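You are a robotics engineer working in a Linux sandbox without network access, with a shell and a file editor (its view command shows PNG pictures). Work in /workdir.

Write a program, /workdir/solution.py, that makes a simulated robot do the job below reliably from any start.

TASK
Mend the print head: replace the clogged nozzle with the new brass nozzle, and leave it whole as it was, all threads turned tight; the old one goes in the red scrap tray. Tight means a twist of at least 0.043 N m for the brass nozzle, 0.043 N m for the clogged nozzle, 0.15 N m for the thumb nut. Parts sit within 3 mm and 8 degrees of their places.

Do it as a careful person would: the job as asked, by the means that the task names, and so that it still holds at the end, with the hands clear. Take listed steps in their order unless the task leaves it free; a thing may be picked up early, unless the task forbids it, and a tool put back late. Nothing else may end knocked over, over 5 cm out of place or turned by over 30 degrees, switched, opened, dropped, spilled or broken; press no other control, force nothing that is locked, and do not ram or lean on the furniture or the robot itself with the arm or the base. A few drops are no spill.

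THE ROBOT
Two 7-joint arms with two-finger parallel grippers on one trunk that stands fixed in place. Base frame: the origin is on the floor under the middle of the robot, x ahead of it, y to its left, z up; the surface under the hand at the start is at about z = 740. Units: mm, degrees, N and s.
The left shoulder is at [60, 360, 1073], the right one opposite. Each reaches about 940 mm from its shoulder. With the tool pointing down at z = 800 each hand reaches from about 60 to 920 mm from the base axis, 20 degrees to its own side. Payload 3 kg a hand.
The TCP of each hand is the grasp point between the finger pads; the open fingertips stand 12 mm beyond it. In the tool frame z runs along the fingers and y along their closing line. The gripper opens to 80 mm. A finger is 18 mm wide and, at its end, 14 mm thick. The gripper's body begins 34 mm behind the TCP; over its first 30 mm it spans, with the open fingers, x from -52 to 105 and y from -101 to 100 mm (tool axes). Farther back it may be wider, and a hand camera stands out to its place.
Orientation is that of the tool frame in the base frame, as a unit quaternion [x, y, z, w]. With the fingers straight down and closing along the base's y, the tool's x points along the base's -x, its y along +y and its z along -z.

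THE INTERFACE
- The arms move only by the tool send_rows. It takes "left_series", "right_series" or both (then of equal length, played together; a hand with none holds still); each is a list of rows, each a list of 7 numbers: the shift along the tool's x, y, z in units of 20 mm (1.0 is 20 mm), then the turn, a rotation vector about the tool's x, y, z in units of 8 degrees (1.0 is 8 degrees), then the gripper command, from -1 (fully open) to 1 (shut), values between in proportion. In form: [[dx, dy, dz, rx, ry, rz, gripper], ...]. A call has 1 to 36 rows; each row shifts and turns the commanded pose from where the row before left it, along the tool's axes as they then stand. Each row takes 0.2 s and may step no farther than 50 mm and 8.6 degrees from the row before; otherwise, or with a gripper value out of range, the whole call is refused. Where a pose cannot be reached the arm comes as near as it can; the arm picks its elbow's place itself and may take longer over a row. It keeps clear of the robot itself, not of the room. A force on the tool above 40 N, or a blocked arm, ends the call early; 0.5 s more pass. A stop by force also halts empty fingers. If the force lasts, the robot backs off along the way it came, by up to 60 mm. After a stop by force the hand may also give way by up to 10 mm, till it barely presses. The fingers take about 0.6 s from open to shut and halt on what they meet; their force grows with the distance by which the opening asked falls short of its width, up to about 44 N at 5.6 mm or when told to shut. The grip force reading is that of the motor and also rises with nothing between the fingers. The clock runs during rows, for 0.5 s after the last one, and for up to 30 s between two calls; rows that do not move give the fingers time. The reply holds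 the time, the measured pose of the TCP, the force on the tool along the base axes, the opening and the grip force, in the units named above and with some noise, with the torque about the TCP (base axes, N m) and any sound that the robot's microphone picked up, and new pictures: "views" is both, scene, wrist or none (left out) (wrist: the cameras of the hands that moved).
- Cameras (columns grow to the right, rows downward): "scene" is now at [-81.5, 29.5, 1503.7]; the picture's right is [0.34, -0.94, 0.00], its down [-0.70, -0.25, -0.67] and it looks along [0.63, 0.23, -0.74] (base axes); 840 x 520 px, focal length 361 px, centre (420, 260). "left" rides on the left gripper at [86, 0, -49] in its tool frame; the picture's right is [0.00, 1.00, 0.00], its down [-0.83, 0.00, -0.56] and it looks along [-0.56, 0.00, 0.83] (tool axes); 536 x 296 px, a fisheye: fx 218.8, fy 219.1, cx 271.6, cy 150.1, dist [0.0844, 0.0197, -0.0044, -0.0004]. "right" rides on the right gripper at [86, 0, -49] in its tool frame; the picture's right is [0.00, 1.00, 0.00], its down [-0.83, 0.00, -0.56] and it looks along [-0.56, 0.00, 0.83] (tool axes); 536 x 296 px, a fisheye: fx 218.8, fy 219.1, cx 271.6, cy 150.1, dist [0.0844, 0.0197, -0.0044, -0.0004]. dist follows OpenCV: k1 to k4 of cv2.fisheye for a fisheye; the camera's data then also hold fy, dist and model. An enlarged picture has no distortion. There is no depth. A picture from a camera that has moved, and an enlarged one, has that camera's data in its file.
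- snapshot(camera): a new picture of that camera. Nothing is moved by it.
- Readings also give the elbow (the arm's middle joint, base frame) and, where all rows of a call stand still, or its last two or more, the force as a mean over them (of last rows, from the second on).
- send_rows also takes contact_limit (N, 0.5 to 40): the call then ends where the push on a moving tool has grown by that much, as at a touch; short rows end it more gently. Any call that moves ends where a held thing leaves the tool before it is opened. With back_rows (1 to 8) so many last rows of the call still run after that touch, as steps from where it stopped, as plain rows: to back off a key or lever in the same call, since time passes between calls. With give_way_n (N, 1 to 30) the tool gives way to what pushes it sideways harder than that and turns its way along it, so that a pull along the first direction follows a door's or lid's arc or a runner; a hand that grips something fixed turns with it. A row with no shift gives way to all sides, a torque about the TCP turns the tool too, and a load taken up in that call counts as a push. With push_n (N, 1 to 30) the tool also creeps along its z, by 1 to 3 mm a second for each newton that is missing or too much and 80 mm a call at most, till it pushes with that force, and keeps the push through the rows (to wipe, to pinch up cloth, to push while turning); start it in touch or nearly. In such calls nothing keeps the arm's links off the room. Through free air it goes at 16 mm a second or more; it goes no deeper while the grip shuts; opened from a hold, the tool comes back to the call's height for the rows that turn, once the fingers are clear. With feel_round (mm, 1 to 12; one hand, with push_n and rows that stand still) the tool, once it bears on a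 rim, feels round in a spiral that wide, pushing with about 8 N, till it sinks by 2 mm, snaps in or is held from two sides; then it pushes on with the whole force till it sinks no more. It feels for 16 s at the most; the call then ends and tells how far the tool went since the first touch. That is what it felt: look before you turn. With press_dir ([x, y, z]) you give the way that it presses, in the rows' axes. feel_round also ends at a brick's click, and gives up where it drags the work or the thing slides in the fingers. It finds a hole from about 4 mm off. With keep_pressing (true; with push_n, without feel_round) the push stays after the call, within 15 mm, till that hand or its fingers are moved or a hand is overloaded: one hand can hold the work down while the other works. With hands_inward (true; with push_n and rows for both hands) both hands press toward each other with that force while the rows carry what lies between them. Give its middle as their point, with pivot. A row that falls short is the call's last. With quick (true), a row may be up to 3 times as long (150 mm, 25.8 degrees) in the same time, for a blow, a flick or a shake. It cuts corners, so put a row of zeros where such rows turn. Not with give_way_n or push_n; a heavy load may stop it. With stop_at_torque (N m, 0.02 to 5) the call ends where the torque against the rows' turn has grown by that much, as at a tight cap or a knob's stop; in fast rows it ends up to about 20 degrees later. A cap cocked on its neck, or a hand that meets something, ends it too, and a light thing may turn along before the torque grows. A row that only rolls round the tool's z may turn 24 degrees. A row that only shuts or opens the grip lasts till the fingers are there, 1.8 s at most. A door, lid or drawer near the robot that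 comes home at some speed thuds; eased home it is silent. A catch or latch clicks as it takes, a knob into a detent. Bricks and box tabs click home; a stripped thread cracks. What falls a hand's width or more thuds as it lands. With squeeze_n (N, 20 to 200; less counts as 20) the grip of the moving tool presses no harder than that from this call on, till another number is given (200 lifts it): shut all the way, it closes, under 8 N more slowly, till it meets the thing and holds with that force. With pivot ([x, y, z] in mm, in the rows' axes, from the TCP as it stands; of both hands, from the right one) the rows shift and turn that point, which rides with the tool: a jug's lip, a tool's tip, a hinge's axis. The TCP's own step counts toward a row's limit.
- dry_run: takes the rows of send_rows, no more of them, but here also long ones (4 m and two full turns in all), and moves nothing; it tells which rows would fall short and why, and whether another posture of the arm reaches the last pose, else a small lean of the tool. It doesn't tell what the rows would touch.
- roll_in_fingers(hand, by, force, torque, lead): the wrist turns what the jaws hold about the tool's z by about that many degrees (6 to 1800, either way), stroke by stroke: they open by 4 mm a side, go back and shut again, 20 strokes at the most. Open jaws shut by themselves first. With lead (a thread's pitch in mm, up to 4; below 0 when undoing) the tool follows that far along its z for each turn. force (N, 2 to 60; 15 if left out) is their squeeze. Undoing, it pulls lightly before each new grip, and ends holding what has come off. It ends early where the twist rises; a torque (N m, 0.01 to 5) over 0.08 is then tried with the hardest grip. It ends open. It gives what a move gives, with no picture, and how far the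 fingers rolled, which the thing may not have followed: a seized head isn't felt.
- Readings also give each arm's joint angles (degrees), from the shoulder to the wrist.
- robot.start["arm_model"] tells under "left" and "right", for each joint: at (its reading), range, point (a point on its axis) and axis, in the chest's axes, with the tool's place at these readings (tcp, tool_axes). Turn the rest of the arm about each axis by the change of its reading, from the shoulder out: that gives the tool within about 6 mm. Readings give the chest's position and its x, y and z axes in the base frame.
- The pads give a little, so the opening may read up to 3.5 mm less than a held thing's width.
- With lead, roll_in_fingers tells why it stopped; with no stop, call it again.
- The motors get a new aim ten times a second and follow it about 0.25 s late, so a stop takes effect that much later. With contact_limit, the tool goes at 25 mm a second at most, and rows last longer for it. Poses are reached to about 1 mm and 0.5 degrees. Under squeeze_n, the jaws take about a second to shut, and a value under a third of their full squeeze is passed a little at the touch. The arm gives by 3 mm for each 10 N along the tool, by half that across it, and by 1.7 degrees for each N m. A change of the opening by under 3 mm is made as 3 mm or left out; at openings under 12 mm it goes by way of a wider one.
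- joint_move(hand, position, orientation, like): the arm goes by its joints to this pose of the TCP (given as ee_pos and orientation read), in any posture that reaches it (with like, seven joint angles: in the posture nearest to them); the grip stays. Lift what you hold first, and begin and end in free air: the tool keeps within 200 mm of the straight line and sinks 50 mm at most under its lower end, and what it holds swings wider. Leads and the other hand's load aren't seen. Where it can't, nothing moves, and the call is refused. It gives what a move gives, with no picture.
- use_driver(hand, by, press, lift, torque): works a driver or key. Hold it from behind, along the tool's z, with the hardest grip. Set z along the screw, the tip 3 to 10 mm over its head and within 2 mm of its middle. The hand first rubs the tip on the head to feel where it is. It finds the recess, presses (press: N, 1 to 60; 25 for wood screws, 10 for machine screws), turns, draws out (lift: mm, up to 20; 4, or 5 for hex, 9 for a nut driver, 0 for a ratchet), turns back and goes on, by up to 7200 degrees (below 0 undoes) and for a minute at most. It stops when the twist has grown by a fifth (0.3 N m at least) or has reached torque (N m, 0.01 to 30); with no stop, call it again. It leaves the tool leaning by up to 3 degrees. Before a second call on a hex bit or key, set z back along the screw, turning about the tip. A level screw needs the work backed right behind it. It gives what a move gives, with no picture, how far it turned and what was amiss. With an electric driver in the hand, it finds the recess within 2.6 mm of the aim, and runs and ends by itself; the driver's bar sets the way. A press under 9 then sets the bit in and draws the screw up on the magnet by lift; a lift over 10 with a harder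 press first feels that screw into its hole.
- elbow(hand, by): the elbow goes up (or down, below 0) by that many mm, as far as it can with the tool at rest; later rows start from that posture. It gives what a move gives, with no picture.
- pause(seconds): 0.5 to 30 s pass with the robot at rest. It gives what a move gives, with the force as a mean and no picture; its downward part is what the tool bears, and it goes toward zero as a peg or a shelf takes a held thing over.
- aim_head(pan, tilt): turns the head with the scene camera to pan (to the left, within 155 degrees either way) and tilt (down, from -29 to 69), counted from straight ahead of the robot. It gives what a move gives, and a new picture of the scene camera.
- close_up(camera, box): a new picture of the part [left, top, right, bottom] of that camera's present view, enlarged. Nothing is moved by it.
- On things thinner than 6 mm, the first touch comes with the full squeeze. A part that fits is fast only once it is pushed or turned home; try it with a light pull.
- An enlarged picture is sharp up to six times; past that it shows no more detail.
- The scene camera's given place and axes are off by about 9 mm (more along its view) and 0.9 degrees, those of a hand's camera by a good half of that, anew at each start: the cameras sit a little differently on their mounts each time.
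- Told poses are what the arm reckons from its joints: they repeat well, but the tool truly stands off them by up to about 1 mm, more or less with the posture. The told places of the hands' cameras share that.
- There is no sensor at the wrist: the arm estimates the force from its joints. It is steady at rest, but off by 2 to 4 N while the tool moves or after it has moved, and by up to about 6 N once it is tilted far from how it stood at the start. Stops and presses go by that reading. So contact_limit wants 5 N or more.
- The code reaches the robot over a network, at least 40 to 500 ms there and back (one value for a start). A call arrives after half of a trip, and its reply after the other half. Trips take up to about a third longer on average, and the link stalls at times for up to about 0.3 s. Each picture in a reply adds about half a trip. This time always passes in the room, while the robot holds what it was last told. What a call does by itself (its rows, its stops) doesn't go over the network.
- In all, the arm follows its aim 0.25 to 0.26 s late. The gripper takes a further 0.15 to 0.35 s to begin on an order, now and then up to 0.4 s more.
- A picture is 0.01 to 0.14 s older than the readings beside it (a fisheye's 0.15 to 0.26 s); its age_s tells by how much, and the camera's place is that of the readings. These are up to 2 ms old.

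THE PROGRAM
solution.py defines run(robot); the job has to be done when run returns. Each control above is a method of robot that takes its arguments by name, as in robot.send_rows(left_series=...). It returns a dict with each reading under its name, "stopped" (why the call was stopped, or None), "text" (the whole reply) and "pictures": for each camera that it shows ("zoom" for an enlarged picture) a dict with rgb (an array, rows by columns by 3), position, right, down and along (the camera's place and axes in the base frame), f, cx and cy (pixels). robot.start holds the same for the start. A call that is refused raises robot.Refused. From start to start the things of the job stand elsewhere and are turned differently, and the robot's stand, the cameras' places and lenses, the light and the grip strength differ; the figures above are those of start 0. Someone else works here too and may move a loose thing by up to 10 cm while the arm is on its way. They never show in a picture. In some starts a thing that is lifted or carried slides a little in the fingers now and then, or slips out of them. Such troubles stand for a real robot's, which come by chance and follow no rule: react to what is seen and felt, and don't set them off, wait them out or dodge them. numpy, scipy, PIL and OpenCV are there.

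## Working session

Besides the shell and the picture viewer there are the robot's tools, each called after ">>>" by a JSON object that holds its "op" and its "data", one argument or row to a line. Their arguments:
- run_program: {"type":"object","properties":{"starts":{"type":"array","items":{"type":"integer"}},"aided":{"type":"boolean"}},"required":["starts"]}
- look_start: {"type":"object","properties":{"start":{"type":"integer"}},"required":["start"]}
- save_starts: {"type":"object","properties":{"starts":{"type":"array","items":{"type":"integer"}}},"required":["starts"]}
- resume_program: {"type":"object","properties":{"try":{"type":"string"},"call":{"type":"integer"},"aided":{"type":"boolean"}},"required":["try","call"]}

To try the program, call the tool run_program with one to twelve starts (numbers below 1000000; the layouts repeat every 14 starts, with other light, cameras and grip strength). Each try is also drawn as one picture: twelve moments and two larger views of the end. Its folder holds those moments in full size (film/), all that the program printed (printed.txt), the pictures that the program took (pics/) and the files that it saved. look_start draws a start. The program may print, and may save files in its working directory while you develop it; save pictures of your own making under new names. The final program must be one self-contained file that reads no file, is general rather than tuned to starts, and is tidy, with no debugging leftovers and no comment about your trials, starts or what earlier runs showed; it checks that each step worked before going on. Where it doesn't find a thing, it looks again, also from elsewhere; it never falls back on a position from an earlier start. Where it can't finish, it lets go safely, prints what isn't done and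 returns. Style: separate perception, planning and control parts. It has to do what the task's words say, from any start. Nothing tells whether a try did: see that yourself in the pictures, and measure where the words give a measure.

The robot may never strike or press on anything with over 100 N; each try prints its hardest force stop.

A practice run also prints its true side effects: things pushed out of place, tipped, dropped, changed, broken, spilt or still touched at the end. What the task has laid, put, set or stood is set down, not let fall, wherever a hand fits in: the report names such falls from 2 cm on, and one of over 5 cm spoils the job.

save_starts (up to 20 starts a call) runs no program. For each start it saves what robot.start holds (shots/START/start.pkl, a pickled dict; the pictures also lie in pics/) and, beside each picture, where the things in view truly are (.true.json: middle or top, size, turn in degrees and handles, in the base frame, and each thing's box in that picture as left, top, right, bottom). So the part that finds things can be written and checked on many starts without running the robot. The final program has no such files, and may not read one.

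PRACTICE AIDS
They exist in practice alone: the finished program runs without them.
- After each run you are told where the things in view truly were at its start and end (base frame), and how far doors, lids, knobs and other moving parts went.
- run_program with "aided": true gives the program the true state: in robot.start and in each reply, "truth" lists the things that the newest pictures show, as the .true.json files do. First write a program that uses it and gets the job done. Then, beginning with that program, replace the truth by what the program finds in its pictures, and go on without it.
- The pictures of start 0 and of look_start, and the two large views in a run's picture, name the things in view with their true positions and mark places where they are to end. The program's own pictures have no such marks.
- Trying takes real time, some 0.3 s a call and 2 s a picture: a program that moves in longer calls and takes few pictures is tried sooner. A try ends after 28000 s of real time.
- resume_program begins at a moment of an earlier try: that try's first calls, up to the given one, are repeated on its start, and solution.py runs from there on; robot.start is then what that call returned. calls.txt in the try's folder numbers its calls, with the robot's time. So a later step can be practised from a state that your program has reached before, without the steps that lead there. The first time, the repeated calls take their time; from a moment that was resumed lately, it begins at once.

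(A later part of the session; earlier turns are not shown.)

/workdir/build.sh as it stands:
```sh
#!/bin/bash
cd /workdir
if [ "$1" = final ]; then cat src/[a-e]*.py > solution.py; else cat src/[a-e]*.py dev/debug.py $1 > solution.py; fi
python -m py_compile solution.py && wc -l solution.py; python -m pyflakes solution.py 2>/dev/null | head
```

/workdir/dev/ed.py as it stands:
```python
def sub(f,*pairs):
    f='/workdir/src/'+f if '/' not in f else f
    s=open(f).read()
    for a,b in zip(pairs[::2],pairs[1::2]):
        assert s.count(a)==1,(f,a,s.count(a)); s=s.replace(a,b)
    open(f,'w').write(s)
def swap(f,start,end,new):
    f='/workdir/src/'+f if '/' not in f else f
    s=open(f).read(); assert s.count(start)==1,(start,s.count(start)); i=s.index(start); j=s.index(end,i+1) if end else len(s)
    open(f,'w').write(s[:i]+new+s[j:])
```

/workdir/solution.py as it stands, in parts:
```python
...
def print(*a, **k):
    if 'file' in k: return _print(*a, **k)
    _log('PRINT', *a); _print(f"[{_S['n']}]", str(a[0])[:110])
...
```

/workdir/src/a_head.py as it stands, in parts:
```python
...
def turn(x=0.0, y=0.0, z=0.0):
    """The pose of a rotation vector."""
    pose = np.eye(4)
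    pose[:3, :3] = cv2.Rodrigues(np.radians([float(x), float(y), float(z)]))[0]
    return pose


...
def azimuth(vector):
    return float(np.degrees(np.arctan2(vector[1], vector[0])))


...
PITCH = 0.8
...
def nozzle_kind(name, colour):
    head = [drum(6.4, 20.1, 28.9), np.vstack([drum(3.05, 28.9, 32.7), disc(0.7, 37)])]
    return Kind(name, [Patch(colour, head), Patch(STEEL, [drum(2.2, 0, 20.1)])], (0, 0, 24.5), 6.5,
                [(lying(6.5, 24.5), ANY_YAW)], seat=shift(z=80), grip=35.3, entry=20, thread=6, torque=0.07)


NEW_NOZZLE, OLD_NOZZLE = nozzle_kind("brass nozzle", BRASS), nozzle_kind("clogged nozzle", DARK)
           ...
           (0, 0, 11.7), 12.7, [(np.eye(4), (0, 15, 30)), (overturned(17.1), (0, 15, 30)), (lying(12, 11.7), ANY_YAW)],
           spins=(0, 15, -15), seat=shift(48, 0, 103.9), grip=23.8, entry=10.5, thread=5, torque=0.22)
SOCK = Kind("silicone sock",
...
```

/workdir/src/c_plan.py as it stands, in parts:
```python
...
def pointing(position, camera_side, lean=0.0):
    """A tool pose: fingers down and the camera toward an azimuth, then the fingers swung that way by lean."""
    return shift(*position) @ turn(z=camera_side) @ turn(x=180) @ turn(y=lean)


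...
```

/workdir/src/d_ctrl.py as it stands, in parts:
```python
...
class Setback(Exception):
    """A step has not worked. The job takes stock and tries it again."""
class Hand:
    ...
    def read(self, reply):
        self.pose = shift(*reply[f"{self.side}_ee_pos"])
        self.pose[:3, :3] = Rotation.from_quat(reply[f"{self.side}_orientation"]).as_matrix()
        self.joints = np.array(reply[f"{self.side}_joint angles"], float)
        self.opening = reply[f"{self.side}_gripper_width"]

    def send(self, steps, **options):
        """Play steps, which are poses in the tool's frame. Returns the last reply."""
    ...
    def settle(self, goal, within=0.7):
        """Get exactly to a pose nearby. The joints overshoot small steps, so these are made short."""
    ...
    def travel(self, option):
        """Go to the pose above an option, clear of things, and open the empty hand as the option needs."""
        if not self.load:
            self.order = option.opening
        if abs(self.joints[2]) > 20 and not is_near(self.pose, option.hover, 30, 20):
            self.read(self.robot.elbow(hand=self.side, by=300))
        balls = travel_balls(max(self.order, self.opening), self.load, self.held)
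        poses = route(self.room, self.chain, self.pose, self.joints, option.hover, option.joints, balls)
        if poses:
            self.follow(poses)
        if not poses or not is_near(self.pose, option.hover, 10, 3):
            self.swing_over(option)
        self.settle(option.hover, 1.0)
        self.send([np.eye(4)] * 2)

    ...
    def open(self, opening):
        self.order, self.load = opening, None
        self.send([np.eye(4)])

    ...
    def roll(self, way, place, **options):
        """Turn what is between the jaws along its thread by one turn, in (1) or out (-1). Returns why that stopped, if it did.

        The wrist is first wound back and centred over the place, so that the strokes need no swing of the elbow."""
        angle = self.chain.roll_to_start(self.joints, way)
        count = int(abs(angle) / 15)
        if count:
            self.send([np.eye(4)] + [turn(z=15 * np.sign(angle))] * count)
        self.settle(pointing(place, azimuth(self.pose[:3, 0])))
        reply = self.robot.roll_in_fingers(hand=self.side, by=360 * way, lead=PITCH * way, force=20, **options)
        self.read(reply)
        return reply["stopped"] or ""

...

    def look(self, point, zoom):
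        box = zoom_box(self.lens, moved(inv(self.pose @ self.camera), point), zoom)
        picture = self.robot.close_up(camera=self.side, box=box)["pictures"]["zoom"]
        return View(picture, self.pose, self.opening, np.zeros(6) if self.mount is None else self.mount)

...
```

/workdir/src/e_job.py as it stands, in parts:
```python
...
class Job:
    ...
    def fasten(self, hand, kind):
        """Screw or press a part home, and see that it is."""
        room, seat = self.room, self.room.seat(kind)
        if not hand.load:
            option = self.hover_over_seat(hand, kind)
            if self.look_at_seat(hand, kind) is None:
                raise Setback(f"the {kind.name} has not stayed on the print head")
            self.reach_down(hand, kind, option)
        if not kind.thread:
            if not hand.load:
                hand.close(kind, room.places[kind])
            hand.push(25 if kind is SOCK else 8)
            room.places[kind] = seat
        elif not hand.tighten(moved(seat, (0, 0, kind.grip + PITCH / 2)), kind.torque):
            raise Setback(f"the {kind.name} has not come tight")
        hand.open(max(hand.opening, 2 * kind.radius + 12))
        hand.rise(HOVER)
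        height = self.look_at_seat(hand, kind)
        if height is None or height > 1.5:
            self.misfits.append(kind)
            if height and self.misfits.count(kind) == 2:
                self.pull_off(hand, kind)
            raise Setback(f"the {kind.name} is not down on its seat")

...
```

```bash
cd /workdir && for s in 16 26; do grep "PRINT\| roll\| elbo\|> fasten\|on_seat\|in_hand" runs/017_start$s/trace.txt | sed -E "s/\{'by'[^}]*\}//; s/ +/ /g; s/in_hand (pic[0-9]+ [a-z]+).*->/\1/; s/'fingers rolled'//" | cut -c1-190; echo; done | head -130
```

```text
 35 54.0 . elbo l 0 [678.9 100.3 909.8] s80 l0 w 79.9 F [-0.8 -0.6 1.7] [ 17 32 7 98 -5 50 -74] 
 39 61.9 . elbo l 0 [679.1 100.3 910.1] s-10 l0 w 79.9 F [-0.1 -1.6 0.9] [ 17 32 7 98 -4 50 -164] 
 54 81.2 . elbo l 0 [ 620.2 99.8 1025.8] s-180 l0 w 79.9 F [ 0.1 -1.8 0.2] [ 45 15 -21 106 6 60 21] 
 72 126.5 . roll l 0 [679.9 147.9 868.4] s-135 l-0 w 38.8 F [-0.7 -1.2 0.4] [ 36 35 -19 102 15 46 55] {: -360.0, 'strokes': 3}
 74 155.2 . roll l 0 [679.9 147.8 869.2] s-135 l-0 w 38.8 F [-0.9 -0.6 0.5] [ 32 34 -14 103 11 45 58] {: -360.0, 'strokes': 3}
 79 186.5 . roll l 0 [680.6 148.4 870. ] s-135 l0 w 38.8 F [-1.8 -1.3 0.5] [ 28 33 -10 103 8 45 59] {: -360.0, 'strokes': 3}
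 85 219.0 . roll l 0 [680.3 148.5 870.6] s-135 l0 w 39.4 F [-0.9 -1.4 -0.3] [ 26 33 -8 103 7 45 60] {: -360.0, 'strokes': 3}
 89 249.1 . roll l 0 [680.4 148.1 870.8] s-135 l-0 w 38.8 F [-1.9 -0.9 2.1] [ 25 33 -7 103 5 44 61] {: -360.0, 'strokes': 3}
 95 281.3 . roll l 0 [679.6 147.9 871. ] s-150 l0 w 38.8 F [-1.2 -1.8 1.1] [ 23 33 -4 103 4 44 47] {: -360.0, 'strokes': 3}
 100 297.8 . roll l 0 [680. 147.9 876.3] s-70 l-0 w 24.5 F [-0.4 -1.2 1.6] [ 40 35 -23 102 18 47 117] it has come off its thread and is still held {: -260.0, 'strokes': 2}
 103 301.5 = pic104 nut ([-0. -0. 21.9]z[ 0 0 -100]y75 True) 
 104 303.2 . elbo l 0 [680. 147.9 898.7] s-70 l-0 w 24.1 F [ 0.1 -0.7 1.6] [ 40 32 -24 102 17 49 118] 
 107 309.7 = pic108 nut ([-0. -0. 21.9]z[ 0 0 -100]y79 True) 
 110 313.1 = pic111 nut ([-0. 0. 21.9]z[ 0 0 -100]y76 True) 
 127 342.1 = pic128 duct ([ 0. -0.1 15.5]z[ 0 0 -100]y0 True) 
 134 354.0 = pic135 duct ([ 0. -0. 15.5]z[ 0 0 -100]y0 True) 
 150 380.6 = pic151 sock ([ 0.3 -0.2 22. ]z[ 0 0 -100]y135 True) 
 157 390.9 = pic158 sock ([ 0.3 0. 22. ]z[ 0 0 -100]y135 True) 
 176 444.5 . roll l 0 [680.5 100.3 857.4] s-150 l-0 w 20.7 F [-1.6 -1.5 0.9] [30 37 -8 99 6 45 49] {: -360.0, 'strokes': 3}
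 182 476.9 . roll l 0 [680. 100.2 857.3] s-150 l0 w 19.7 F [-0.5 -0.4 1.7] [28 37 -5 98 5 45 50] {: -360.0, 'strokes': 3}
 184 505.6 . roll l 0 [680.5 100.6 857.7] s-150 l0 w 19.7 F [-1.2 -2.4 1.4] [26 37 -4 98 4 45 51] {: -360.0, 'strokes': 3}
 186 534.3 . roll l 0 [679.8 100.2 858.4] s-150 l0 w 19.7 F [-0.9 -0.1 0.9] [26 36 -4 98 3 45 51] {: -360.0, 'strokes': 3}
 188 548.1 . roll l 0 [680. 100.2 864.1] s-80 l0 w 11.9 F [-2. -2. -1.1] [ 37 37 -16 98 14 47 115] it has come off its thread and is still held {: -250.0, 'strokes': 2}
 191 552.4 = pic192 clogged ([ 0.2 -0.1 35.6]z[ 0 0 -100]y75 True) 
 198 564.0 = pic199 clogged ([ 0.2 -0.4 35.6]z[ 0 1 -100]y75 True) 
 215 597.2 . elbo l 0 [765.6 27.5 788.2] s-41 l10 w 30.6 F [-0.9 -1. 2.2] [ 15 60 14 71 -13 41 -191] 
 225 624.3 . elbo l 0 [766.2 27.2 785.8] s-170 l-0 w 11.9 F [-0.9 -2.3 0.3] [ 32 67 -12 56 13 58 31] 
 232 635.1 = pic233 brass ([-24.4 4.2 7.1]z[ 98 -17 0]y-39 False) 
 257 667.0 = pic258 brass ([-23.5 -0.1 9.6]z[100 0 -9]y-2 True) 
 263 679.2 = pic264 brass ([-23.5 0.1 12. ]z[100 0 -9]y-2 True) 
 275 696.1 > fasten left brass
 276 697.4 . elbo l 0 [670.4 98. 883.6] s10 l85 w 21.4 F [-0.5 -1.6 1.6] [ 56 37 -24 118 -126 58 -13] 
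 279 706.2 = on_seat pic280 brass [680.1 100. 820.8]z[ 0 0 100]y90 -> (3.08 0.71) 
 285 733.7 . roll l 0 [680.7 100.2 856.4] s10 l0 w 20.1 F [-0.5 -1.1 0.1] [ 0 40 27 97 -23 48 -134] {: 360.0, 'strokes': 3}
 291 760.4 . roll l 0 [680.4 100.3 856.7] s-5 l-0 w 19.7 F [-2.1 -0.5 1.4] [ -5 42 32 97 -28 49 -146] {: 360.0, 'strokes': 3}
 297 787.3 . roll l 0 [680.5 100.2 855.9] s-5 l-0 w 20.1 F [-0.5 -0.2 1.6] [ -6 43 33 96 -29 50 -145] {: 360.0, 'strokes': 3}
 301 811.9 . roll l 0 [680.5 100.1 856.9] s-5 l-0 w 19.7 F [-0.7 -1. 1.1] [ -7 43 34 97 -30 50 -145] {: 360.0, 'strokes': 3}
 305 829.2 . roll l 0 [680. 100.1 856.7] s170 l-0 w 19.7 F [-1.8 -2.1 0.7] [21 37 2 98 -2 45 15] the twist at the wrist rose to the torque asked for {: 2.0, 'strokes': 2}
 307 843.4 . roll l 0 [680.2 100. 856.8] s-170 l-0 w 19.7 F [-0.2 -1.1 1. ] [24 37 -1 98 1 45 32] the twist at the wrist rose to the torque asked for {: 2.0, 'strokes': 2}
 310 846.4 = on_seat pic311 brass [680.1 100. 820.8]z[ 0 0 100]y90 -> (0.07 0.64) 
 319 862.7 = pic320 sock ([ 0.1 -0.3 22.2]z[ -1 0 -100]y150 True) 
 323 870.3 = pic324 sock ([ 0.1 -0.1 22.2]z[ -1 0 -100]y150 True) 
 330 881.3 > fasten left sock
 335 889.4 = on_seat pic336 sock [680.1 100. 829.2]z[ 0 0 100]y90 -> (-0.08 0.78) 
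 351 910.8 = pic352 duct ([-0.2 -0. 15.4]z[ 0 -1 -100]y-0 True) 
 354 919.2 = pic355 duct ([-0.2 -0.3 15.4]z[ 0 0 -100]y0 True) 
 364 931.3 > fasten left duct
 369 938.5 = on_seat pic370 duct [680.1 100. 838.8]z[ 0 0 100]y90 -> (0.10 0.83) 
 382 958.0 = pic383 nut ([ 0.4 -0.1 19.3]z[ 0 0 -100]y91 True) 
 385 963.3 = pic386 nut ([ 0.4 -0.1 19.3]z[ 0 0 -100]y92 True) 
 394 974.6 > fasten left nut
 397 977.3 = on_seat pic398 nut [680. 148. 844.7]z[ 0 0 100]y90 -> (4.90 0.98) 
 405 1007.2 . roll l 0 [680.9 148.4 868.1] s15 l0 w 38.8 F [ 0. -1.6 1.8] [ -9 38 31 102 -26 47 -130] {: 360.0, 'strokes': 3}
 411 1034.3 . roll l 0 [680.7 148.3 869.3] s0 l0 w 38.8 F [-0.6 -1.3 0.1] [ -11 39 34 102 -28 48 -144] {: 360.0, 'strokes': 3}
 413 1057.8 . roll l 0 [680.4 148.4 868.4] s0 l0 w 38.8 F [-0.5 -2.1 1.6] [ -11 39 34 102 -29 48 -143] {: 360.0, 'strokes': 3}
 419 1084.8 . roll l 0 [680.2 148. 868.2] s0 l0 w 38.8 F [-1.1 -1.4 0.9] [ -12 39 34 102 -28 48 -143] {: 360.0, 'strokes': 3}
 424 1111.1 . roll l 0 [680.1 148.1 868.8] s1 l0 w 38.4 F [ 0.3 -1.2 0.4] [ -12 38 34 102 -28 48 -143] {: 360.0, 'strokes': 3}
 426 1134.8 . roll l 0 [679.4 148.4 868. ] s1 l1 w 38.4 F [-1.7 -0.9 1. ] [ -12 38 34 102 -28 47 -143] {: 360.0, 'strokes': 3}
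 431 1157.6 . roll l 0 [679.8 148.2 868.6] s-170 l0 w 38.1 F [-1.8 -1.9 -0.9] [ 19 33 0 103 0 44 29] the twist at the wrist rose to the torque asked for {: 45.0, 'strokes': 2}
 433 1204.0 . roll l 0 [680.1 148.2 869.6] s-149 l0 w 38.4 F [-0.6 -0.8 1.4] [ 22 33 -3 103 2 44 48] the twist at the wrist rose to the torque asked for {: 336.0, 'strokes': 5}
 436 1206.8 = on_seat pic437 nut [680. 148. 844.7]z[ 0 0 100]y90 -> (-0.08 0.97) 
 446 1220.3 PRINT The print head is mended.

 31 49.9 . elbo r 0 [731.3 -49.7 910.2] s-100 l0 w 80.0 F [1.6 1. 1.1] [ 15 45 14 76 -11 60 -50] 
 43 79.4 . elbo r 0 [731. -49.5 910.3] s-10 l-0 w 80.0 F [-0.2 0.8 1.9] [ 12 46 18 76 -15 60 -138] 
 61 102.1 = on_seat pic62 brass [730.6 -50.9 820.6]z[ 0 0 100]y90 -> (-0.04 0.00) 
 74 148.8 . roll r 0 [730.8 -3.1 868.7] s-30 l0 w 38.4 F [ 0.6 0.9 -1. ] [ 14 54 22 68 -21 61 -112] {: -360.0, 'strokes': 3}
 80 182.2 . roll r 0 [730.3 -2.8 869.3] s-1 l1 w 38.7 F [-0.6 2.2 -0.1] [ 10 55 28 69 -26 61 -140] {: -360.0, 'strokes': 3}
 86 215.8 . roll r 0 [730.8 -2.5 869.7] s-1 l-0 w 38.6 F [ 0.7 0.2 -0.1] [ 10 56 28 67 -26 63 -140] {: -360.0, 'strokes': 3}
 91 248.0 . roll r 0 [730.1 -2.9 870.4] s-1 l0 w 38.6 F [ 0.3 0.6 -1.2] [ 10 56 28 68 -26 62 -139] {: -360.0, 'strokes': 3}
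 96 280.6 . roll r 0 [730.4 -2.9 870.9] s-1 l-0 w 38.6 F [-0.5 0.9 -1.2] [ 10 56 28 68 -26 63 -139] {: -360.0, 'strokes': 3}
 100 309.5 . roll r 0 [730.3 -3. 876.8] s-2 l0 w 24.6 F [-0.7 0.2 -0.1] [ 10 55 28 68 -26 63 -139] it has come off its thread and is still held {: -360.0, 'strokes': 3}
 103 313.2 = pic104 nut ([ 0.2 0.1 22. ]z[ 0 0 -100]y39 True) 
 104 315.5 . elbo r 0 [730.2 -2.9 899. ] s-2 l0 w 24.3 F [-0.1 0.6 0. ] [ 14 52 23 68 -20 64 -141] 
 108 326.5 = pic109 nut ([ 0.2 -0.1 22. ]z[ 0 0 -100]y41 True) 
 128 362.3 = pic129 duct ([ 0.3 -0. 15.7]z[ 0 -1 -100]y-180 True) 
 132 370.9 = pic133 duct ([ 0.3 -0.2 15.7]z[ 0 -1 -100]y-180 True) 
 147 399.8 = pic148 sock ([-0.2 -0. 21.3]z[ 0 0 -100]y135 True) 
 151 407.9 = pic152 sock ([-0.2 -0.1 21.3]z[ 0 0 -100]y135 True) 
 168 462.6 . roll r 0 [730.6 -50.6 857. ] s-15 l-0 w 19.8 F [-0.8 1.2 -0.4] [ 6 52 26 77 -24 57 -128] {: -360.0, 'strokes': 3}
 174 495.7 . roll r 0 [730.5 -50.8 857.7] s-1 l0 w 19.8 F [-0.6 0.7 -0.6] [ 4 53 29 77 -27 58 -141] {: -360.0, 'strokes': 3}
 176 524.0 . roll r 0 [730.1 -50.8 858.2] s-0 l0 w 19.8 F [0.4 0.5 1.6] [ 4 53 30 77 -28 58 -141] {: -360.0, 'strokes': 3}
 182 556.9 . roll r 0 [730.9 -50.7 859. ] s-1 l-0 w 19.8 F [-1.1 0.3 -1. ] [ 4 53 30 76 -28 59 -141] {: -360.0, 'strokes': 3}
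 186 573.0 . roll r 0 [730.3 -50.8 864.3] s49 l0 w 12.0 F [-0.1 -0.2 -0.6] [ -2 55 38 76 -36 60 -188] it has come off its thread and is still held {: -230.0, 'strokes': 2}
 189 577.8 = pic190 clogged ([ 0.1 0. 35.9]z[ 0 0 -100]y105 True) 
 190 580.3 . elbo r 0 [729.8 -50.4 896.7] s49 l0 w 11.6 F [-0.8 1.1 -0.4] [ 8 47 24 77 -21 59 -194] 
 195 594.1 = pic196 clogged ([ 0.1 -0.1 35.9]z[ 0 0 -100]y105 True) 
 228 680.6 = pic229 brass ([13.7 4.3 24.7]z[-75 -18 -64]y180 False) 
 252 732.9 = pic253 brass ([-22. 0. 16.2]z[ 96 0 -29]y-1 True) 
 260 751.4 = pic261 brass ([-22. 0. 16.2]z[ 96 0 -29]y-1 True) 
 268 767.9 > fasten right brass
 271 775.9 = on_seat pic272 brass [730.6 -50.9 820.6]z[ 0 0 100]y90 -> (2.59 0.70) 
 277 805.4 . roll r 0 [730.3 -50.8 855.3] s160 l-0 w 21.2 F [-0.6 1.8 -0.7] [28 48 -4 78 4 54 43] {: 360.0, 'strokes': 3}
 283 833.1 . roll r 0 [730.2 -50.7 855.5] s145 l0 w 20.2 F [-0.5 -0.4 -1.2] [29 48 -6 78 6 54 57] {: 360.0, 'strokes': 3}
 289 861.6 . roll r 0 [730.5 -50.9 856. ] s145 l1 w 20.8 F [-0.4 0.7 -0.3] [28 49 -5 77 5 55 57] {: 360.0, 'strokes': 3}
 292 886.2 . roll r 0 [731.2 -51.2 855.6] s145 l0 w 19.8 F [ 0.6 1.3 -0.9] [28 48 -5 78 5 54 57] {: 360.0, 'strokes': 3}
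 298 907.1 . roll r 0 [730.7 -50.9 856.3] s-42 l0 w 19.8 F [-1.1 -1. 0.5] [ 7 52 25 77 -24 57 -102] the twist at the wrist rose to the torque asked for {: 2.0, 'strokes': 2}
 304 926.2 . roll r 0 [731. -50.8 856.4] s-24 l-0 w 19.8 F [-0.1 1.4 -1.1] [ 5 52 28 76 -26 58 -119] the twist at the wrist rose to the torque asked for {: 2.0, 'strokes': 2}
 307 929.9 = on_seat pic308 brass [730.6 -50.9 820.6]z[ 0 0 100]y90 -> (0.22 0.67) 
 308 932.3 . elbo r 0 [730.5 -50.9 887.8] s-24 l-0 w 24.8 F [-2.6 1.1 -0.5] [ 8 48 23 77 -20 59 -122] 
 321 953.6 = pic322 sock ([-0. 0.1 21.8]z[ 0 0 -100]y-165 True) 
 324 960.7 = pic325 sock ([-0. -0.2 21.8]z[ 0 0 -100]y-165 True) 
 331 973.1 > fasten right sock
 336 981.6 = on_seat pic337 sock [730.6 -50.9 829. ]z[ 0 0 100]y90 -> (-0.26 0.82) 
 348 1001.6 = pic349 duct ([-0.3 -0.2 15.1]z[ 0 0 -100]y180 True) 
 352 1010.2 = pic353 duct ([-0.3 -0.1 15.1]z[ 0 0 -100]y180 True) 
 359 1021.7 > fasten right duct
 364 1030.1 = on_seat pic365 duct [730.6 -50.9 838.6]z[ 0 0 100]y90 -> (-0.22 0.74) 
 373 1046.3 = pic374 nut ([-0.1 0. 17.8]z[ 0 0 -100]y87 True) 
 376 1053.1 = pic377 nut ([-0.1 -0.1 17.8]z[ 0 0 -100]y87 True) 
 385 1067.0 > fasten right nut
 390 1072.5 = on_seat pic391 nut [730.5 -2.9 844.5]z[ 0 0 100]y90 -> (4.62 0.95) 
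 400 1107.0 . roll r 0 [730.1 -2.8 868.4] s160 l-0 w 38.6 F [-0.7 0.5 -0.2] [30 52 -3 69 2 59 47] {: 360.0, 'strokes': 3}
 404 1132.9 . roll r 0 [730.6 -2.8 867.6] s160 l0 w 38.6 F [-0.9 1.5 -0.2] [30 52 -2 69 3 59 47] {: 360.0, 'strokes': 3}
 409 1160.6 . roll r 0 [730.5 -3. 867.2] s160 l-0 w 38.6 F [-2. 1.3 -0.3] [30 52 -2 69 2 58 47] {: 360.0, 'strokes': 3}
 414 1187.9 . roll r 0 [730.7 -2.5 868.6] s160 l-0 w 38.4 F [-0.7 0.7 -0.9] [30 52 -2 69 2 59 47] {: 360.0, 'strokes': 3}
 417 1212.6 . roll r 0 [730.8 -3.1 868.5] s160 l-0 w 38.4 F [-0.8 0.1 0.2] [29 52 -2 70 2 58 47] {: 360.0, 'strokes': 3}
 421 1239.2 . roll r 0 [730.2 -2.5 867.9] s160 l-0 w 38.4 F [-0.5 0.8 0.5] [30 52 -2 69 2 59 47] {: 360.0, 'strokes': 3}
 425 1262.3 . roll r 0 [730. -2.7 868.1] s-21 l-0 w 38.4 F [-0.8 0.5 -0.2] [ 11 56 27 68 -25 62 -120] the twist at the wrist rose to the torque asked for {: 53.0, 'strokes': 2}
 431 1281.6 . roll r 0 [729.8 -2.5 868.8] s-25 l0 w 38.5 F [-1.2 0.4 -0.1] [ 11 55 26 68 -24 61 -116] the twist at the wrist rose to the torque asked for {: 17.0, 'strokes': 2}
 434 1284.9 = on_seat pic435 nut [730.5 -2.9 844.5]z[ 0 0 100]y90 -> (-0.64 0.86) 
 435 1287.3 . elbo r 0 [729.8 -2.4 900.4] s-25 l0 w 38.5 F [-0.7 0.8 0.3] [ 16 51 18 69 -16 63 -120] 
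 443 1310.3 PRINT The print head is mended.
```

```bash
cd /workdir && tail -8 runs/017_start16/trace.txt | cut -c1-170; sed -n '300,308p;428,434p' runs/017_start16/calls.txt; cat > dev/x_torque.py <<'EOF'
def run(robot):
    side='left'
    def rows(r,**k): return robot.send_rows(**{side+'_series':r},**k)
    def T(r): return r[side+'_wrist_torque'][2]
    op=robot.start[side+'_gripper_width']; g=1-op/40
    def probe(way,n,step=1.0):
        rows([[0]*6+[1]],squeeze_n=200); r=rows([[0]*6+[1]]*3); t0=T(r); out=[]
        for i in range(n):
            r=rows([[0,0,0,0,0,way*step/8,1]]+[[0]*6+[1]]*3); out.append(round(T(r)-t0,3))
            if r.get('heard'): out.append(r['heard'])
        print(way,step,t0,out)
        rows([[0]*6+[g]])
    probe(1,24,1.5)
    probe(1,16,4)
    probe(-1,16,2)
EOF
cp dev/x_torque.py solution.py
```

```text
 440 1210.9   = choose left -> <c0.5 [ 330.  360. 1100.] s-180 l0 w80 q[0,-55,0,159,0,76,0]> 
 441 1215.5   . send l 16  [ 331.2  359.9 1099.8] s-180 l-0 w 79.9 F [ 0.  -0.6  0.8] [  6 -55  -5 159  -4  76   4] 
 442 1216.5   . send l 1  [ 329.4  360.9 1100.1] s-180 l0 w 79.9 F [ 0.1 -0.9  1.3]  
 443 1217.4   . send l 1  [ 329.9  359.9 1099.9] s-180 l-0 w 79.9 F [-0.2 -0.2  0.2]  
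 444 1218.3   . send l 1  [ 329.8  359.7 1100. ] s-180 l-0 w 79.9 F [-0.5 -0.4  0.5]  
 445 1219.2   . send l 1  [ 329.8  359.7 1099.9] s180 l-0 w 79.9 F [ 0.  -0.6  0.8]  
 446 1220.3   . send l 2  [ 329.8  359.8 1100. ] s180 l-0 w 79.9 F [ 0.1 -0.4  0.7]  
 446 1220.3 PRINT The print head is mended.
300 792.7 s send_rows
301 811.9 s roll_in_fingers
302 815.4 s send_rows
303 816.3 s send_rows
304 817.2 s send_rows
305 829.2 s roll_in_fingers
306 830.9 s send_rows
307 843.4 s roll_in_fingers
308 844.5 s send_rows
428 1139.0 s send_rows
429 1139.9 s send_rows
430 1140.8 s send_rows
431 1157.6 s roll_in_fingers
432 1158.7 s send_rows
433 1204.0 s roll_in_fingers
434 1204.9 s send_rows
```

>>> {"op": "resume_program", "data": {
  "try": "017_start16",
  "call": 307
}}

```text
start 16: the program ran to its end; ended at 941 s after 65 calls; force stops 0; side effects: none; picture: runs/018_start16/film.png
truly, at the start (base frame, mm): fan duct middle [680.0, 103.0, 846.0], turned -90.0 degrees; brass nozzle middle [772.0, 29.0, 746.0], turned 20.0 degrees; silicone sock middle [680.0, 100.0, 840.0], turned -90.0 degrees; thumb nut middle [680.0, 148.0, 852.0], turned -90.0 degrees; red scrap tray top [587.0, 240.0, 744.0], turned -88.0 degrees; red scrap tray middle [587.0, 240.0, 751.0], turned -88.0 degrees
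truly, at the end (base frame, mm): fan duct middle [598.0, -16.0, 748.0], turned 0.0 degrees; silicone sock middle [659.0, 380.0, 752.0], turned -120.0 degrees; thumb nut middle [580.0, 79.0, 748.0], turned 44.0 degrees; clogged nozzle middle [586.0, 239.0, 751.0], turned -60.0 degrees; red scrap tray top [587.0, 240.0, 744.0], turned -88.0 degrees; red scrap tray middle [587.0, 240.0, 751.0], turned -88.0 degrees; leaflet middle [941.0, 134.0, 873.0], turned -93.0 degrees
1 1.5 -0.14 [0.14, 0.13, 0.01, 0.04, 0.1, 0.13, 0.17, 0.07, 0.08, 0.01, 0.06, 0.07, 0.17, 0.1, 0.2, 0.14, 0.13, 0.09, 0.17, 0.06, -0.06, 0.09, 0.05, 0.05]
1 4 -0.04 [-0.08, -0.06, 0.08, 0.0, -0.02, -0.12, -0.04, 0.12, -0.1, 0.08, -0.06, 0.0, -0.11, -0.03, -0.14, -0.14]
-1 2 -0.16 [-0.03, 0.13, 0.04, 0.07, -0.06, -0.09, -0.07, 0.09, 0.01, 0.04, -0.04, 0.12, 0.14, 0.09, -0.03, -0.05]
```

```bash
cd /workdir && cat > dev/x_torque.py <<'EOF'
import numpy as np
def run(robot):
    side='left'
    def rows(r,**k): return robot.send_rows(**{side+'_series':r},**k)
    op=robot.start[side+'_gripper_width']; g=1-op/40
    print(robot.start['text'][:150], robot.start['text'][-500:])
    def T(n=25):
        v=[robot.pause(seconds=0.5)[side+'_wrist_torque'][2] for _ in range(n)]
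        return round(float(np.mean(v)),3), round(float(np.std(v)),3)
    print('open',T())
    r=robot.pause(seconds=3); print(r['text'][:420])
    rows([[0]*6+[1]],squeeze_n=200); print('shut',T())
    for a in (3,3,6,8,-4,-4,-4,-4,-8,-8,-8):
        r=rows([[0,0,0,0,0,a/32,1]]*4); print(a,T(),r[side+'_joint angles'][6],r.get('heard'))
    rows([[0]*6+[g]]); print('open',T())
EOF
cp dev/x_torque.py solution.py
```

```text
(no output)
```

>>> {"op": "resume_program", "data": {
  "try": "017_start16",
  "call": 307
}}

```text
start 16: the program ran to its end; ended at 1290 s after 364 calls; force stops 0; side effects: none; picture: runs/019_start16/film.png
truly, at the start (base frame, mm): fan duct middle [680.0, 103.0, 846.0], turned -90.0 degrees; brass nozzle middle [772.0, 29.0, 746.0], turned 20.0 degrees; silicone sock middle [680.0, 100.0, 840.0], turned -90.0 degrees; thumb nut middle [680.0, 148.0, 852.0], turned -90.0 degrees; red scrap tray top [587.0, 240.0, 744.0], turned -88.0 degrees; red scrap tray middle [587.0, 240.0, 751.0], turned -88.0 degrees
truly, at the end (base frame, mm): fan duct middle [598.0, -16.0, 748.0], turned 0.0 degrees; brass nozzle middle [680.0, 100.0, 839.0], turned -119.0 degrees; silicone sock middle [659.0, 380.0, 752.0], turned -120.0 degrees; thumb nut middle [580.0, 79.0, 748.0], turned 44.0 degrees; clogged nozzle middle [586.0, 239.0, 751.0], turned -60.0 degrees; red scrap tray top [587.0, 240.0, 744.0], turned -88.0 degrees; red scrap tray middle [587.0, 240.0, 751.0], turned -88.0 degrees; leaflet middle [941.0, 134.0, 873.0], turned -93.0 degrees
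time: 843.4
left_ee_pos: [680.1, 100.1, 856.5]
left_orientation: [-0.085, 0.996, 0.001, 0.001]
left_contact_force: [-0.2, -1.1, 1.0]
left_mean force:  .002, 0.001]
right_contact_force: [-1.6, 0.8, -0.4]
right_mean force: [-1.63, 0.84, -0.43]
right_wrist_torque: [-0.06, -0.26, 0.1]
right_gripper_width: 79.9
right_grip_force: 0.0
right_joint angles: [7.2, -55.2, -6.0, 159.2, -4.8, 75.8, 4.9]
right_elbow: [-149.9, -395.0, 1321.1]
chest position: [-0.0, 0.0, 1073.0]
chest axes: [[1.0, 0.0, 0.0], [0.0, 1.0, 0.0], [0.0, 0.0, 1.0]]
head pan, tilt: [13.9, 44.1]
fingers rolled: 2.0
strokes: 2
stopped: the twist at the wrist rose to the torque asked for
open (-0.138, 0.011)
time: 877.3
left_ee_pos: [680.1, 100.1, 856.5]
left_orientation: [-0.085, 0.996, 0.001, 0.001]
left_contact_force: [-0.1, -1.2, 1.0]
left_mean force: [-0.1, -1.2, 0.99]
left_wrist_torque: [0.13, -0.02, -0.14]
left_gripper_width: 19.7
left_grip_force: 0.1
left_joint angles: [23.7, 36.6, -1.0, 98.5, 0.7, 44.9, 32.2]
left_elbow: [294.0, 258.9, 1276.9]
right_ee_pos: [330.0, -359.8, 1100.3]
right_orientation: [0.0, 1.0, 0
shut (-0.145, 0.011)
3 (-0.166, 0.034) 29.8 None
3 (-0.001, 0.018) 26.9 None
6 (-0.172, 0.017) 21.2 None
8 (-0.242, 0.015) 14.2 None
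-4 (-0.206, 0.021) 17.6 None
-4 (-0.08, 0.011) 21.2 None
-4 (-0.125, 0.012) 24.8 None
-4 (-0.111, 0.012) 28.4 None
-8 (-0.235, 0.009) 35.9 None
-8 (-0.089, 0.009) 43.1 None
-8 (-0.127, 0.007) 50.2 None
open (-0.116, 0.009)
```

```bash
cd /workdir && cat > dev/x_torque.py <<'EOF'
import numpy as np
def run(robot):
    side='left'
    def rows(r,**k): return robot.send_rows(**{side+'_series':r},**k)
    def truth():
        r=robot.snapshot(camera=side)
        return [(t['name'][:5],t['yaw'],t['centre'][2]) for t in r['truth'] if t['name']=='brass nozzle']
    print(truth())
    for by,tq in [(120,.07)]*4+[(90,t) for t in (.07,.1,.15,.2,.3,.45,.7)]:
        j=robot.pause(seconds=.5)[side+'_joint angles'][6]; n=int((45-j)/15)
        if n>0: rows([[0,0,0,0,0,-15/8,.5]]*n)
        r=robot.roll_in_fingers(hand=side,by=by,lead=.8,force=20,torque=tq)
        print(tq,r.get('fingers rolled'),r.get('strokes'),r['stopped'],r.get('heard'),r[side+'_ee_pos'][2],truth())
EOF
cp dev/x_torque.py solution.py
```

```text
(no output)
```

>>> {"op": "resume_program", "data": {
  "try": "017_start16",
  "call": 300,
  "aided": true
}}

```text
start 16: the program ran to its end; ended at 929 s after 45 calls; force stops 0; side effects: none; picture: runs/020_start16/film.png
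truly, at the start (base frame, mm): fan duct middle [680.0, 103.0, 846.0], turned -90.0 degrees; brass nozzle middle [772.0, 29.0, 746.0], turned 20.0 degrees; silicone sock middle [680.0, 100.0, 840.0], turned -90.0 degrees; thumb nut middle [680.0, 148.0, 852.0], turned -90.0 degrees; red scrap tray top [587.0, 240.0, 744.0], turned -88.0 degrees; red scrap tray middle [587.0, 240.0, 751.0], turned -88.0 degrees
truly, at the end (base frame, mm): fan duct middle [598.0, -16.0, 748.0], turned 0.0 degrees; brass nozzle middle [680.0, 100.0, 839.0], turned -159.0 degrees; silicone sock middle [659.0, 380.0, 752.0], turned -120.0 degrees; thumb nut middle [580.0, 79.0, 748.0], turned 44.0 degrees; clogged nozzle middle [586.0, 239.0, 751.0], turned -60.0 degrees; red scrap tray top [587.0, 240.0, 744.0], turned -88.0 degrees; red scrap tray middle [587.0, 240.0, 751.0], turned -88.0 degrees; leaflet middle [941.0, 134.0, 873.0], turned -93.0 degrees
[('brass', -152.0, 839.0)]
0.07 120.0 2 None None 856.6 [('brass', 87.0, 839.0)]
0.07 120.0 2 None None 856.4 [('brass', -32.0, 839.0)]
0.07 120.0 2 None None 856.4 [('brass', -144.0, 839.0)]
0.07 12.0 2 the twist at the wrist rose to the torque asked for None 856.0 [('brass', -155.0, 839.0)]
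0.07 2.0 2 the twist at the wrist rose to the torque asked for None 855.7 [('brass', -159.0, 839.0)]
0.1 90.0 2 None None 856.0 [('brass', -159.0, 839.0)]
0.15 90.0 2 None None 856.2 [('brass', -159.0, 839.0)]
0.2 90.0 2 None None 856.1 [('brass', -159.0, 839.0)]
0.3 90.0 2 None None 856.1 [('brass', -159.0, 839.0)]
0.45 90.0 2 None None 856.1 [('brass', -159.0, 839.0)]
0.7 90.0 2 None None 856.0 [('brass', -159.0, 839.0)]
```

```bash
cd /workdir && cat > dev/x_torque.py <<'EOF'
import numpy as np
def run(robot):
    side='left'; nut=robot.start[side+'_ee_pos'][2]>863
    def rows(r,**k): return robot.send_rows(**{side+'_series':r},**k)
    def truth():
        r=robot.snapshot(camera=side)
        return [t['yaw'] for t in r['truth'] if t['name']==('thumb nut' if nut else 'brass nozzle')]
    print(truth())
    for by,tq in ([(120,.1)]+[(90,t) for t in (.15,.15,.2,.2,.25,.3,.4,.6)] if nut else [(360,.043)]+[(90,t) for t in (.043,.06,.07,.08,.1,.15,.2,.3)]):
        j=robot.pause(seconds=.5)[side+'_joint angles'][6]; n=int((45-j)/15)
        if n>0: rows([[0,0,0,0,0,-15/8,.03 if nut else .5]]*n)
        r=robot.roll_in_fingers(hand=side,by=by,lead=.8,force=40,torque=tq)
        print(tq,r.get('fingers rolled'),r.get('strokes'),(r['stopped'] or '')[-30:],r.get('heard'),r[side+'_ee_pos'][2],truth())
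EOF
cp dev/x_torque.py solution.py
```

```text
(no output)
```

>>> {"op": "resume_program", "data": {
  "try": "017_start16",
  "call": 300,
  "aided": true
}}

```text
start 16: the program ran to its end; ended at 962 s after 33 calls; force stops 0; side effects: none; picture: runs/021_start16/film.png
truly, at the start (base frame, mm): fan duct middle [680.0, 103.0, 846.0], turned -90.0 degrees; brass nozzle middle [772.0, 29.0, 746.0], turned 20.0 degrees; silicone sock middle [680.0, 100.0, 840.0], turned -90.0 degrees; thumb nut middle [680.0, 148.0, 852.0], turned -90.0 degrees; red scrap tray top [587.0, 240.0, 744.0], turned -88.0 degrees; red scrap tray middle [587.0, 240.0, 751.0], turned -88.0 degrees
truly, at the end (base frame, mm): fan duct middle [598.0, -16.0, 748.0], turned 0.0 degrees; brass nozzle middle [680.0, 100.0, 839.0], turned -159.0 degrees; silicone sock middle [659.0, 380.0, 752.0], turned -120.0 degrees; thumb nut middle [580.0, 79.0, 748.0], turned 44.0 degrees; clogged nozzle middle [586.0, 239.0, 751.0], turned -60.0 degrees; red scrap tray top [587.0, 240.0, 744.0], turned -88.0 degrees; red scrap tray middle [587.0, 240.0, 751.0], turned -88.0 degrees; leaflet middle [941.0, 134.0, 873.0], turned -93.0 degrees
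[-152.0]
0.043 315.0 8 t rose to the torque asked for None 856.1 [-153.0]
0.043 2.0 2 t rose to the torque asked for None 856.2 [-155.0]
0.06 2.0 2 t rose to the torque asked for None 856.2 [-155.0]
0.07 2.0 2 t rose to the torque asked for None 856.3 [-158.0]
0.08 2.0 2 t rose to the torque asked for None 856.3 [-153.0]
0.1 2.0 2 t rose to the torque asked for None 856.4 [-159.0]
0.15 90.0 3  None 857.3 [-159.0]
0.2 90.0 2  None 857.7 [-159.0]
0.3 90.0 2  None 857.8 [-159.0]
```

>>> {"op": "resume_program", "data": {
  "try": "017_start16",
  "call": 430,
  "aided": true
}}

```text
start 16: the program ran to its end; ended at 1271 s after 34 calls; force stops 0; side effects: none; picture: runs/022_start16/film.png
truly, at the start (base frame, mm): fan duct middle [680.0, 103.0, 846.0], turned -90.0 degrees; brass nozzle middle [772.0, 29.0, 746.0], turned 20.0 degrees; silicone sock middle [680.0, 100.0, 840.0], turned -90.0 degrees; thumb nut middle [680.0, 148.0, 852.0], turned -90.0 degrees; red scrap tray top [587.0, 240.0, 744.0], turned -88.0 degrees; red scrap tray middle [587.0, 240.0, 751.0], turned -88.0 degrees
truly, at the end (base frame, mm): fan duct middle [681.0, 103.0, 846.0], turned -90.0 degrees; brass nozzle middle [680.0, 100.0, 839.0], turned -158.0 degrees; silicone sock middle [680.0, 100.0, 840.0], turned 174.0 degrees; thumb nut middle [680.0, 148.0, 852.0], turned 10.0 degrees; clogged nozzle middle [586.0, 239.0, 751.0], turned -60.0 degrees; red scrap tray top [587.0, 240.0, 744.0], turned -88.0 degrees; red scrap tray middle [587.0, 240.0, 751.0], turned -88.0 degrees; leaflet middle [941.0, 134.0, 873.0], turned -93.0 degrees
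[58.0]
0.1 2.0 2 t rose to the torque asked for None 868.1 [42.0]
0.15 3.0 2 t rose to the torque asked for None 868.1 [35.0]
0.15 2.0 2 t rose to the torque asked for None 868.1 [35.0]
0.2 2.0 2 t rose to the torque asked for None 868.1 [29.0]
0.2 1.0 2 t rose to the torque asked for None 868.0 [26.0]
0.25 1.0 2 t rose to the torque asked for None 868.0 [22.0]
0.3 17.0 2 t rose to the torque asked for None 867.9 [15.0]
0.4 90.0 2  None 868.3 [12.0]
0.6 90.0 2  None 868.1 [10.0]
```

```bash
cd /workdir && python - <<'EOF'
exec(open('/workdir/dev/ed.py').read())
sub('a_head.py',"thread=6, torque=0.07)","thread=6, torque=0.06)","thread=5, torque=0.22)","thread=5, torque=0.23)")
sub('d_ctrl.py',"lead=PITCH * way, force=20,","lead=PITCH * way, force=26,",
"self.settle(pointing(place, azimuth(self.pose[:3, 0])))","self.settle(pointing(place, azimuth(self.pose[:3, 0])), 1.0)",
"if abs(self.joints[2]) > 20 and not","if abs(self.joints[2]) > 28 and not",
"    def look(self, point",'''    def nip_up(self):
        """Twist a small tight part till the fingers slip on it, since a new grip may have eased it by a few degrees."""
        opening, self.order = self.order, 0
        self.send([np.eye(4)], squeeze_n=30)
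        self.send([turn(z=3)] * 10 + [np.eye(4)] * 2)
        self.open(opening)

    def look(self, point''')
sub('e_job.py',"""            raise Setback(f"the {kind.name} has not come tight")
""","""            raise Setback(f"the {kind.name} has not come tight")
        if kind is NEW_NOZZLE:
            hand.nip_up()
""")
EOF
./build.sh; grep -n "send l" runs/017_start16/trace.txt | awk '$5>12' | head -0
```

```text
1698 solution.py
```

>>> {"op": "run_program", "data": {
  "starts": [17,19,21,24,18,22,27,28],
  "aided": true
}}

```text
start 17: the program ran to its end; ended at 1133 s after 411 calls; force stops 0; side effects: none; picture: runs/023_start17/film.png
truly, at the start (base frame, mm): fan duct middle [730.0, 3.0, 846.0], turned -90.0 degrees; brass nozzle middle [693.0, -147.0, 746.0], turned -84.0 degrees; thumb nut middle [730.0, 48.0, 852.0], turned -90.0 degrees; red scrap tray top [751.0, 150.0, 744.0], turned -161.0 degrees; red scrap tray middle [751.0, 150.0, 751.0], turned -161.0 degrees
truly, at the end (base frame, mm): fan duct middle [730.0, 3.0, 846.0], turned -90.0 degrees; brass nozzle middle [730.0, 0.0, 839.0], turned 175.0 degrees; thumb nut middle [730.0, 48.0, 852.0], turned 42.0 degrees; clogged nozzle middle [749.0, 154.0, 751.0], turned 149.0 degrees; red scrap tray top [752.0, 150.0, 744.0], turned -161.0 degrees
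[80] Setback: the thumb nut has slipped out of the fingers
[411] The print head is mended.
calls 411 time 1132.6 cpu 23

start 19: the program ran to its end; ended at 1666 s after 768 calls; force stops 0; side effects: none; picture: runs/023_start19/film.png
truly, at the start (base frame, mm): fan duct middle [780.0, 53.0, 846.0], turned -90.0 degrees; brass nozzle middle [659.0, 108.0, 746.0], turned -82.0 degrees; thumb nut middle [780.0, 98.0, 852.0], turned -90.0 degrees; red scrap tray top [765.0, 280.0, 744.0], turned -105.0 degrees
truly, at the end (base frame, mm): fan duct middle [780.0, 53.0, 846.0], turned -90.0 degrees; brass nozzle middle [780.0, 50.0, 839.0], turned -162.0 degrees; thumb nut middle [681.0, 175.0, 753.0], turned -79.0 degrees; clogged nozzle middle [764.0, 282.0, 751.0], turned 179.0 degrees; red scrap tray top [765.0, 280.0, 744.0], turned -105.0 degrees
[99] Setback: the thumb nut has slipped out of the fingers
[437] Setback: the thing keeps changing its place
[501] Setback: the thing keeps changing its place
[558] Setback: the thing keeps changing its place
[625] Setback: the thing keeps changing its place
[694] Setback: the thing keeps changing its place
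[763] Setback: the thing keeps changing its place
[768] Not done: fit the thumb nut; check the clogged nozzle in the tray
calls 768 time 1666.1 cpu 92

start 21: the program ran to its end; ended at 678 s after 261 calls; force stops 0; side effects: none; picture: runs/023_start21/film.png
truly, at the start (base frame, mm): fan duct middle [680.0, 3.0, 846.0], turned -90.0 degrees; brass nozzle middle [652.0, -235.0, 746.0], turned 96.0 degrees; thumb nut middle [680.0, 48.0, 852.0], turned -90.0 degrees; red scrap tray top [704.0, 260.0, 744.0], turned -89.0 degrees; red scrap tray middle [704.0, 260.0, 751.0], turned -89.0 degrees
truly, at the end (base frame, mm): fan duct middle [598.0, 119.0, 748.0], turned 0.0 degrees; brass nozzle middle [685.0, 2.0, 853.0], turned 29.0 degrees; silicone sock middle [580.0, -61.0, 752.0], turned -60.0 degrees; thumb nut middle [581.0, 20.0, 748.0], turned 73.0 degrees; clogged nozzle middle [706.0, 265.0, 751.0], turned 151.0 degrees; red scrap tray top [704.0, 260.0, 744.0], turned -89.0 degrees
[250] Setback: the brass nozzle has not stayed on the print head
[257] Setback: no hand can get at the brass nozzle
[257] Setback: no hand can get at the brass nozzle
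[257] Setback: no hand can get at the brass nozzle
[257] Setback: no hand can get at the brass nozzle
[257] Setback: no hand can get at the brass nozzle
[261] Not done: fit the brass nozzle; fit the silicone sock; fit the fan duct; fit the thumb nut; check the clogged 
calls 261 time 678.2 cpu 34

start 24: the program ran to its end; ended at 528 s after 203 calls; force stops 0; side effects: ph nozzle on the floor; picture: runs/023_start24/film.png
truly, at the start (base frame, mm): fan duct middle [780.0, 103.0, 846.0], turned -90.0 degrees; brass nozzle middle [708.0, 26.0, 746.0], turned -45.0 degrees; thumb nut middle [780.0, 148.0, 852.0], turned -90.0 degrees; red scrap tray top [703.0, 294.0, 744.0], turned -81.0 degrees; red scrap tray middle [703.0, 294.0, 751.0], turned -81.0 degrees
truly, at the end (base frame, mm): fan duct middle [678.0, 162.0, 748.0], turned -60.0 degrees; brass nozzle middle [-18.0, 307.0, 7.0], turned -153.0 degrees; silicone sock middle [680.0, -41.0, 752.0], turned -59.0 degrees; thumb nut middle [688.0, 38.0, 748.0], turned 32.0 degrees; clogged nozzle middle [704.0, 295.0, 751.0], turned 151.0 degrees; red scrap tray top [703.0, 294.0, 744.0], turned -81.0 degrees
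[73] Setback: the thumb nut has slipped out of the fingers
[199] Setback: no hand can get at the brass nozzle
[199] Setback: no hand can get at the brass nozzle
[199] Setback: no hand can get at the brass nozzle
[199] Setback: no hand can get at the brass nozzle
[199] Setback: no hand can get at the brass nozzle
[199] Setback: no hand can get at the brass nozzle
[203] Not done: fit the brass nozzle; fit the silicone sock; fit the fan duct; fit the thumb nut; check the clogged 
calls 203 time 528.4 cpu 20

start 18: the program ran to its end; ended at 1097 s after 422 calls; force stops 0; side effects: none; picture: runs/023_start18/film.png
truly, at the start (base frame, mm): fan duct middle [730.0, 53.0, 846.0], turned -90.0 degrees; brass nozzle middle [798.0, -153.0, 746.0], turned -140.0 degrees; thumb nut middle [730.0, 98.0, 852.0], turned -90.0 degrees; red scrap tray top [851.0, -51.0, 744.0], turned -12.0 degrees
truly, at the end (base frame, mm): fan duct middle [730.0, 53.0, 846.0], turned -90.0 degrees; brass nozzle middle [730.0, 50.0, 839.0], turned -105.0 degrees; thumb nut middle [730.0, 98.0, 852.0], turned -102.0 degrees; clogged nozzle middle [822.0, -46.0, 751.0], turned -90.0 degrees; red scrap tray top [851.0, -51.0, 744.0], turned -12.0 degrees
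[422] The print head is mended.
calls 422 time 1097.2 cpu 22

start 22: the program ran to its end; ended at 1022 s after 406 calls; force stops 0; side effects: none; picture: runs/023_start22/film.png
truly, at the start (base frame, mm): fan duct middle [680.0, 53.0, 846.0], turned -90.0 degrees; brass nozzle middle [597.0, -73.0, 746.0], turned 51.0 degrees; thumb nut middle [680.0, 98.0, 852.0], turned -90.0 degrees; red scrap tray top [717.0, 167.0, 744.0], turned 159.0 degrees; red scrap tray middle [717.0, 167.0, 751.0], turned 159.0 degrees
truly, at the end (base frame, mm): fan duct middle [681.0, 53.0, 846.0], turned -90.0 degrees; brass nozzle middle [680.0, 50.0, 839.0], turned -176.0 degrees; thumb nut middle [680.0, 98.0, 852.0], turned -110.0 degrees; clogged nozzle middle [733.0, 178.0, 751.0], turned 144.0 degrees; red scrap tray top [717.0, 167.0, 744.0], turned 159.0 degrees
[406] The print head is mended.
calls 406 time 1021.9 cpu 17

start 27: the program ran to its end; ended at 1128 s after 439 calls; force stops 0; side effects: none; picture: runs/023_start27/film.png
truly, at the start (base frame, mm): fan duct middle [680.0, 3.0, 846.0], turned -90.0 degrees; brass nozzle middle [588.0, -166.0, 746.0], turned 137.0 degrees; thumb nut middle [680.0, 48.0, 852.0], turned -90.0 degrees; red scrap tray top [629.0, 159.0, 744.0], turned 44.0 degrees; red scrap tray middle [629.0, 159.0, 751.0], turned 44.0 degrees
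truly, at the end (base frame, mm): fan duct middle [681.0, 3.0, 846.0], turned -90.0 degrees; brass nozzle middle [680.0, 0.0, 839.0], turned -159.0 degrees; thumb nut middle [680.0, 48.0, 852.0], turned 52.0 degrees; clogged nozzle middle [628.0, 159.0, 751.0], turned -61.0 degrees; red scrap tray top [629.0, 159.0, 744.0], turned 44.0 degrees
[439] The print head is mended.
calls 439 time 1128.2 cpu 32

start 28: the program ran to its end; ended at 1112 s after 422 calls; force stops 0; side effects: none; picture: runs/023_start28/film.png
truly, at the start (base frame, mm): fan duct middle [680.0, 103.0, 846.0], turned -90.0 degrees; brass nozzle middle [575.0, 117.0, 746.0], turned -143.0 degrees; silicone sock middle [680.0, 100.0, 840.0], turned -90.0 degrees; thumb nut middle [680.0, 148.0, 852.0], turned -90.0 degrees; red scrap tray top [669.0, 293.0, 744.0], turned -59.0 degrees; red scrap tray middle [669.0, 293.0, 751.0], turned -59.0 degrees; leaflet middle [874.0, 108.0, 873.0], turned -90.0 degrees
truly, at the end (base frame, mm): fan duct middle [681.0, 103.0, 846.0], turned -90.0 degrees; brass nozzle middle [680.0, 100.0, 839.0], turned 155.0 degrees; thumb nut middle [680.0, 148.0, 852.0], turned -113.0 degrees; clogged nozzle middle [678.0, 299.0, 751.0], turned 120.0 degrees; red scrap tray top [669.0, 293.0, 744.0], turned -59.0 degrees
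[422] The print head is mended.
calls 422 time 1112.4 cpu 26
```

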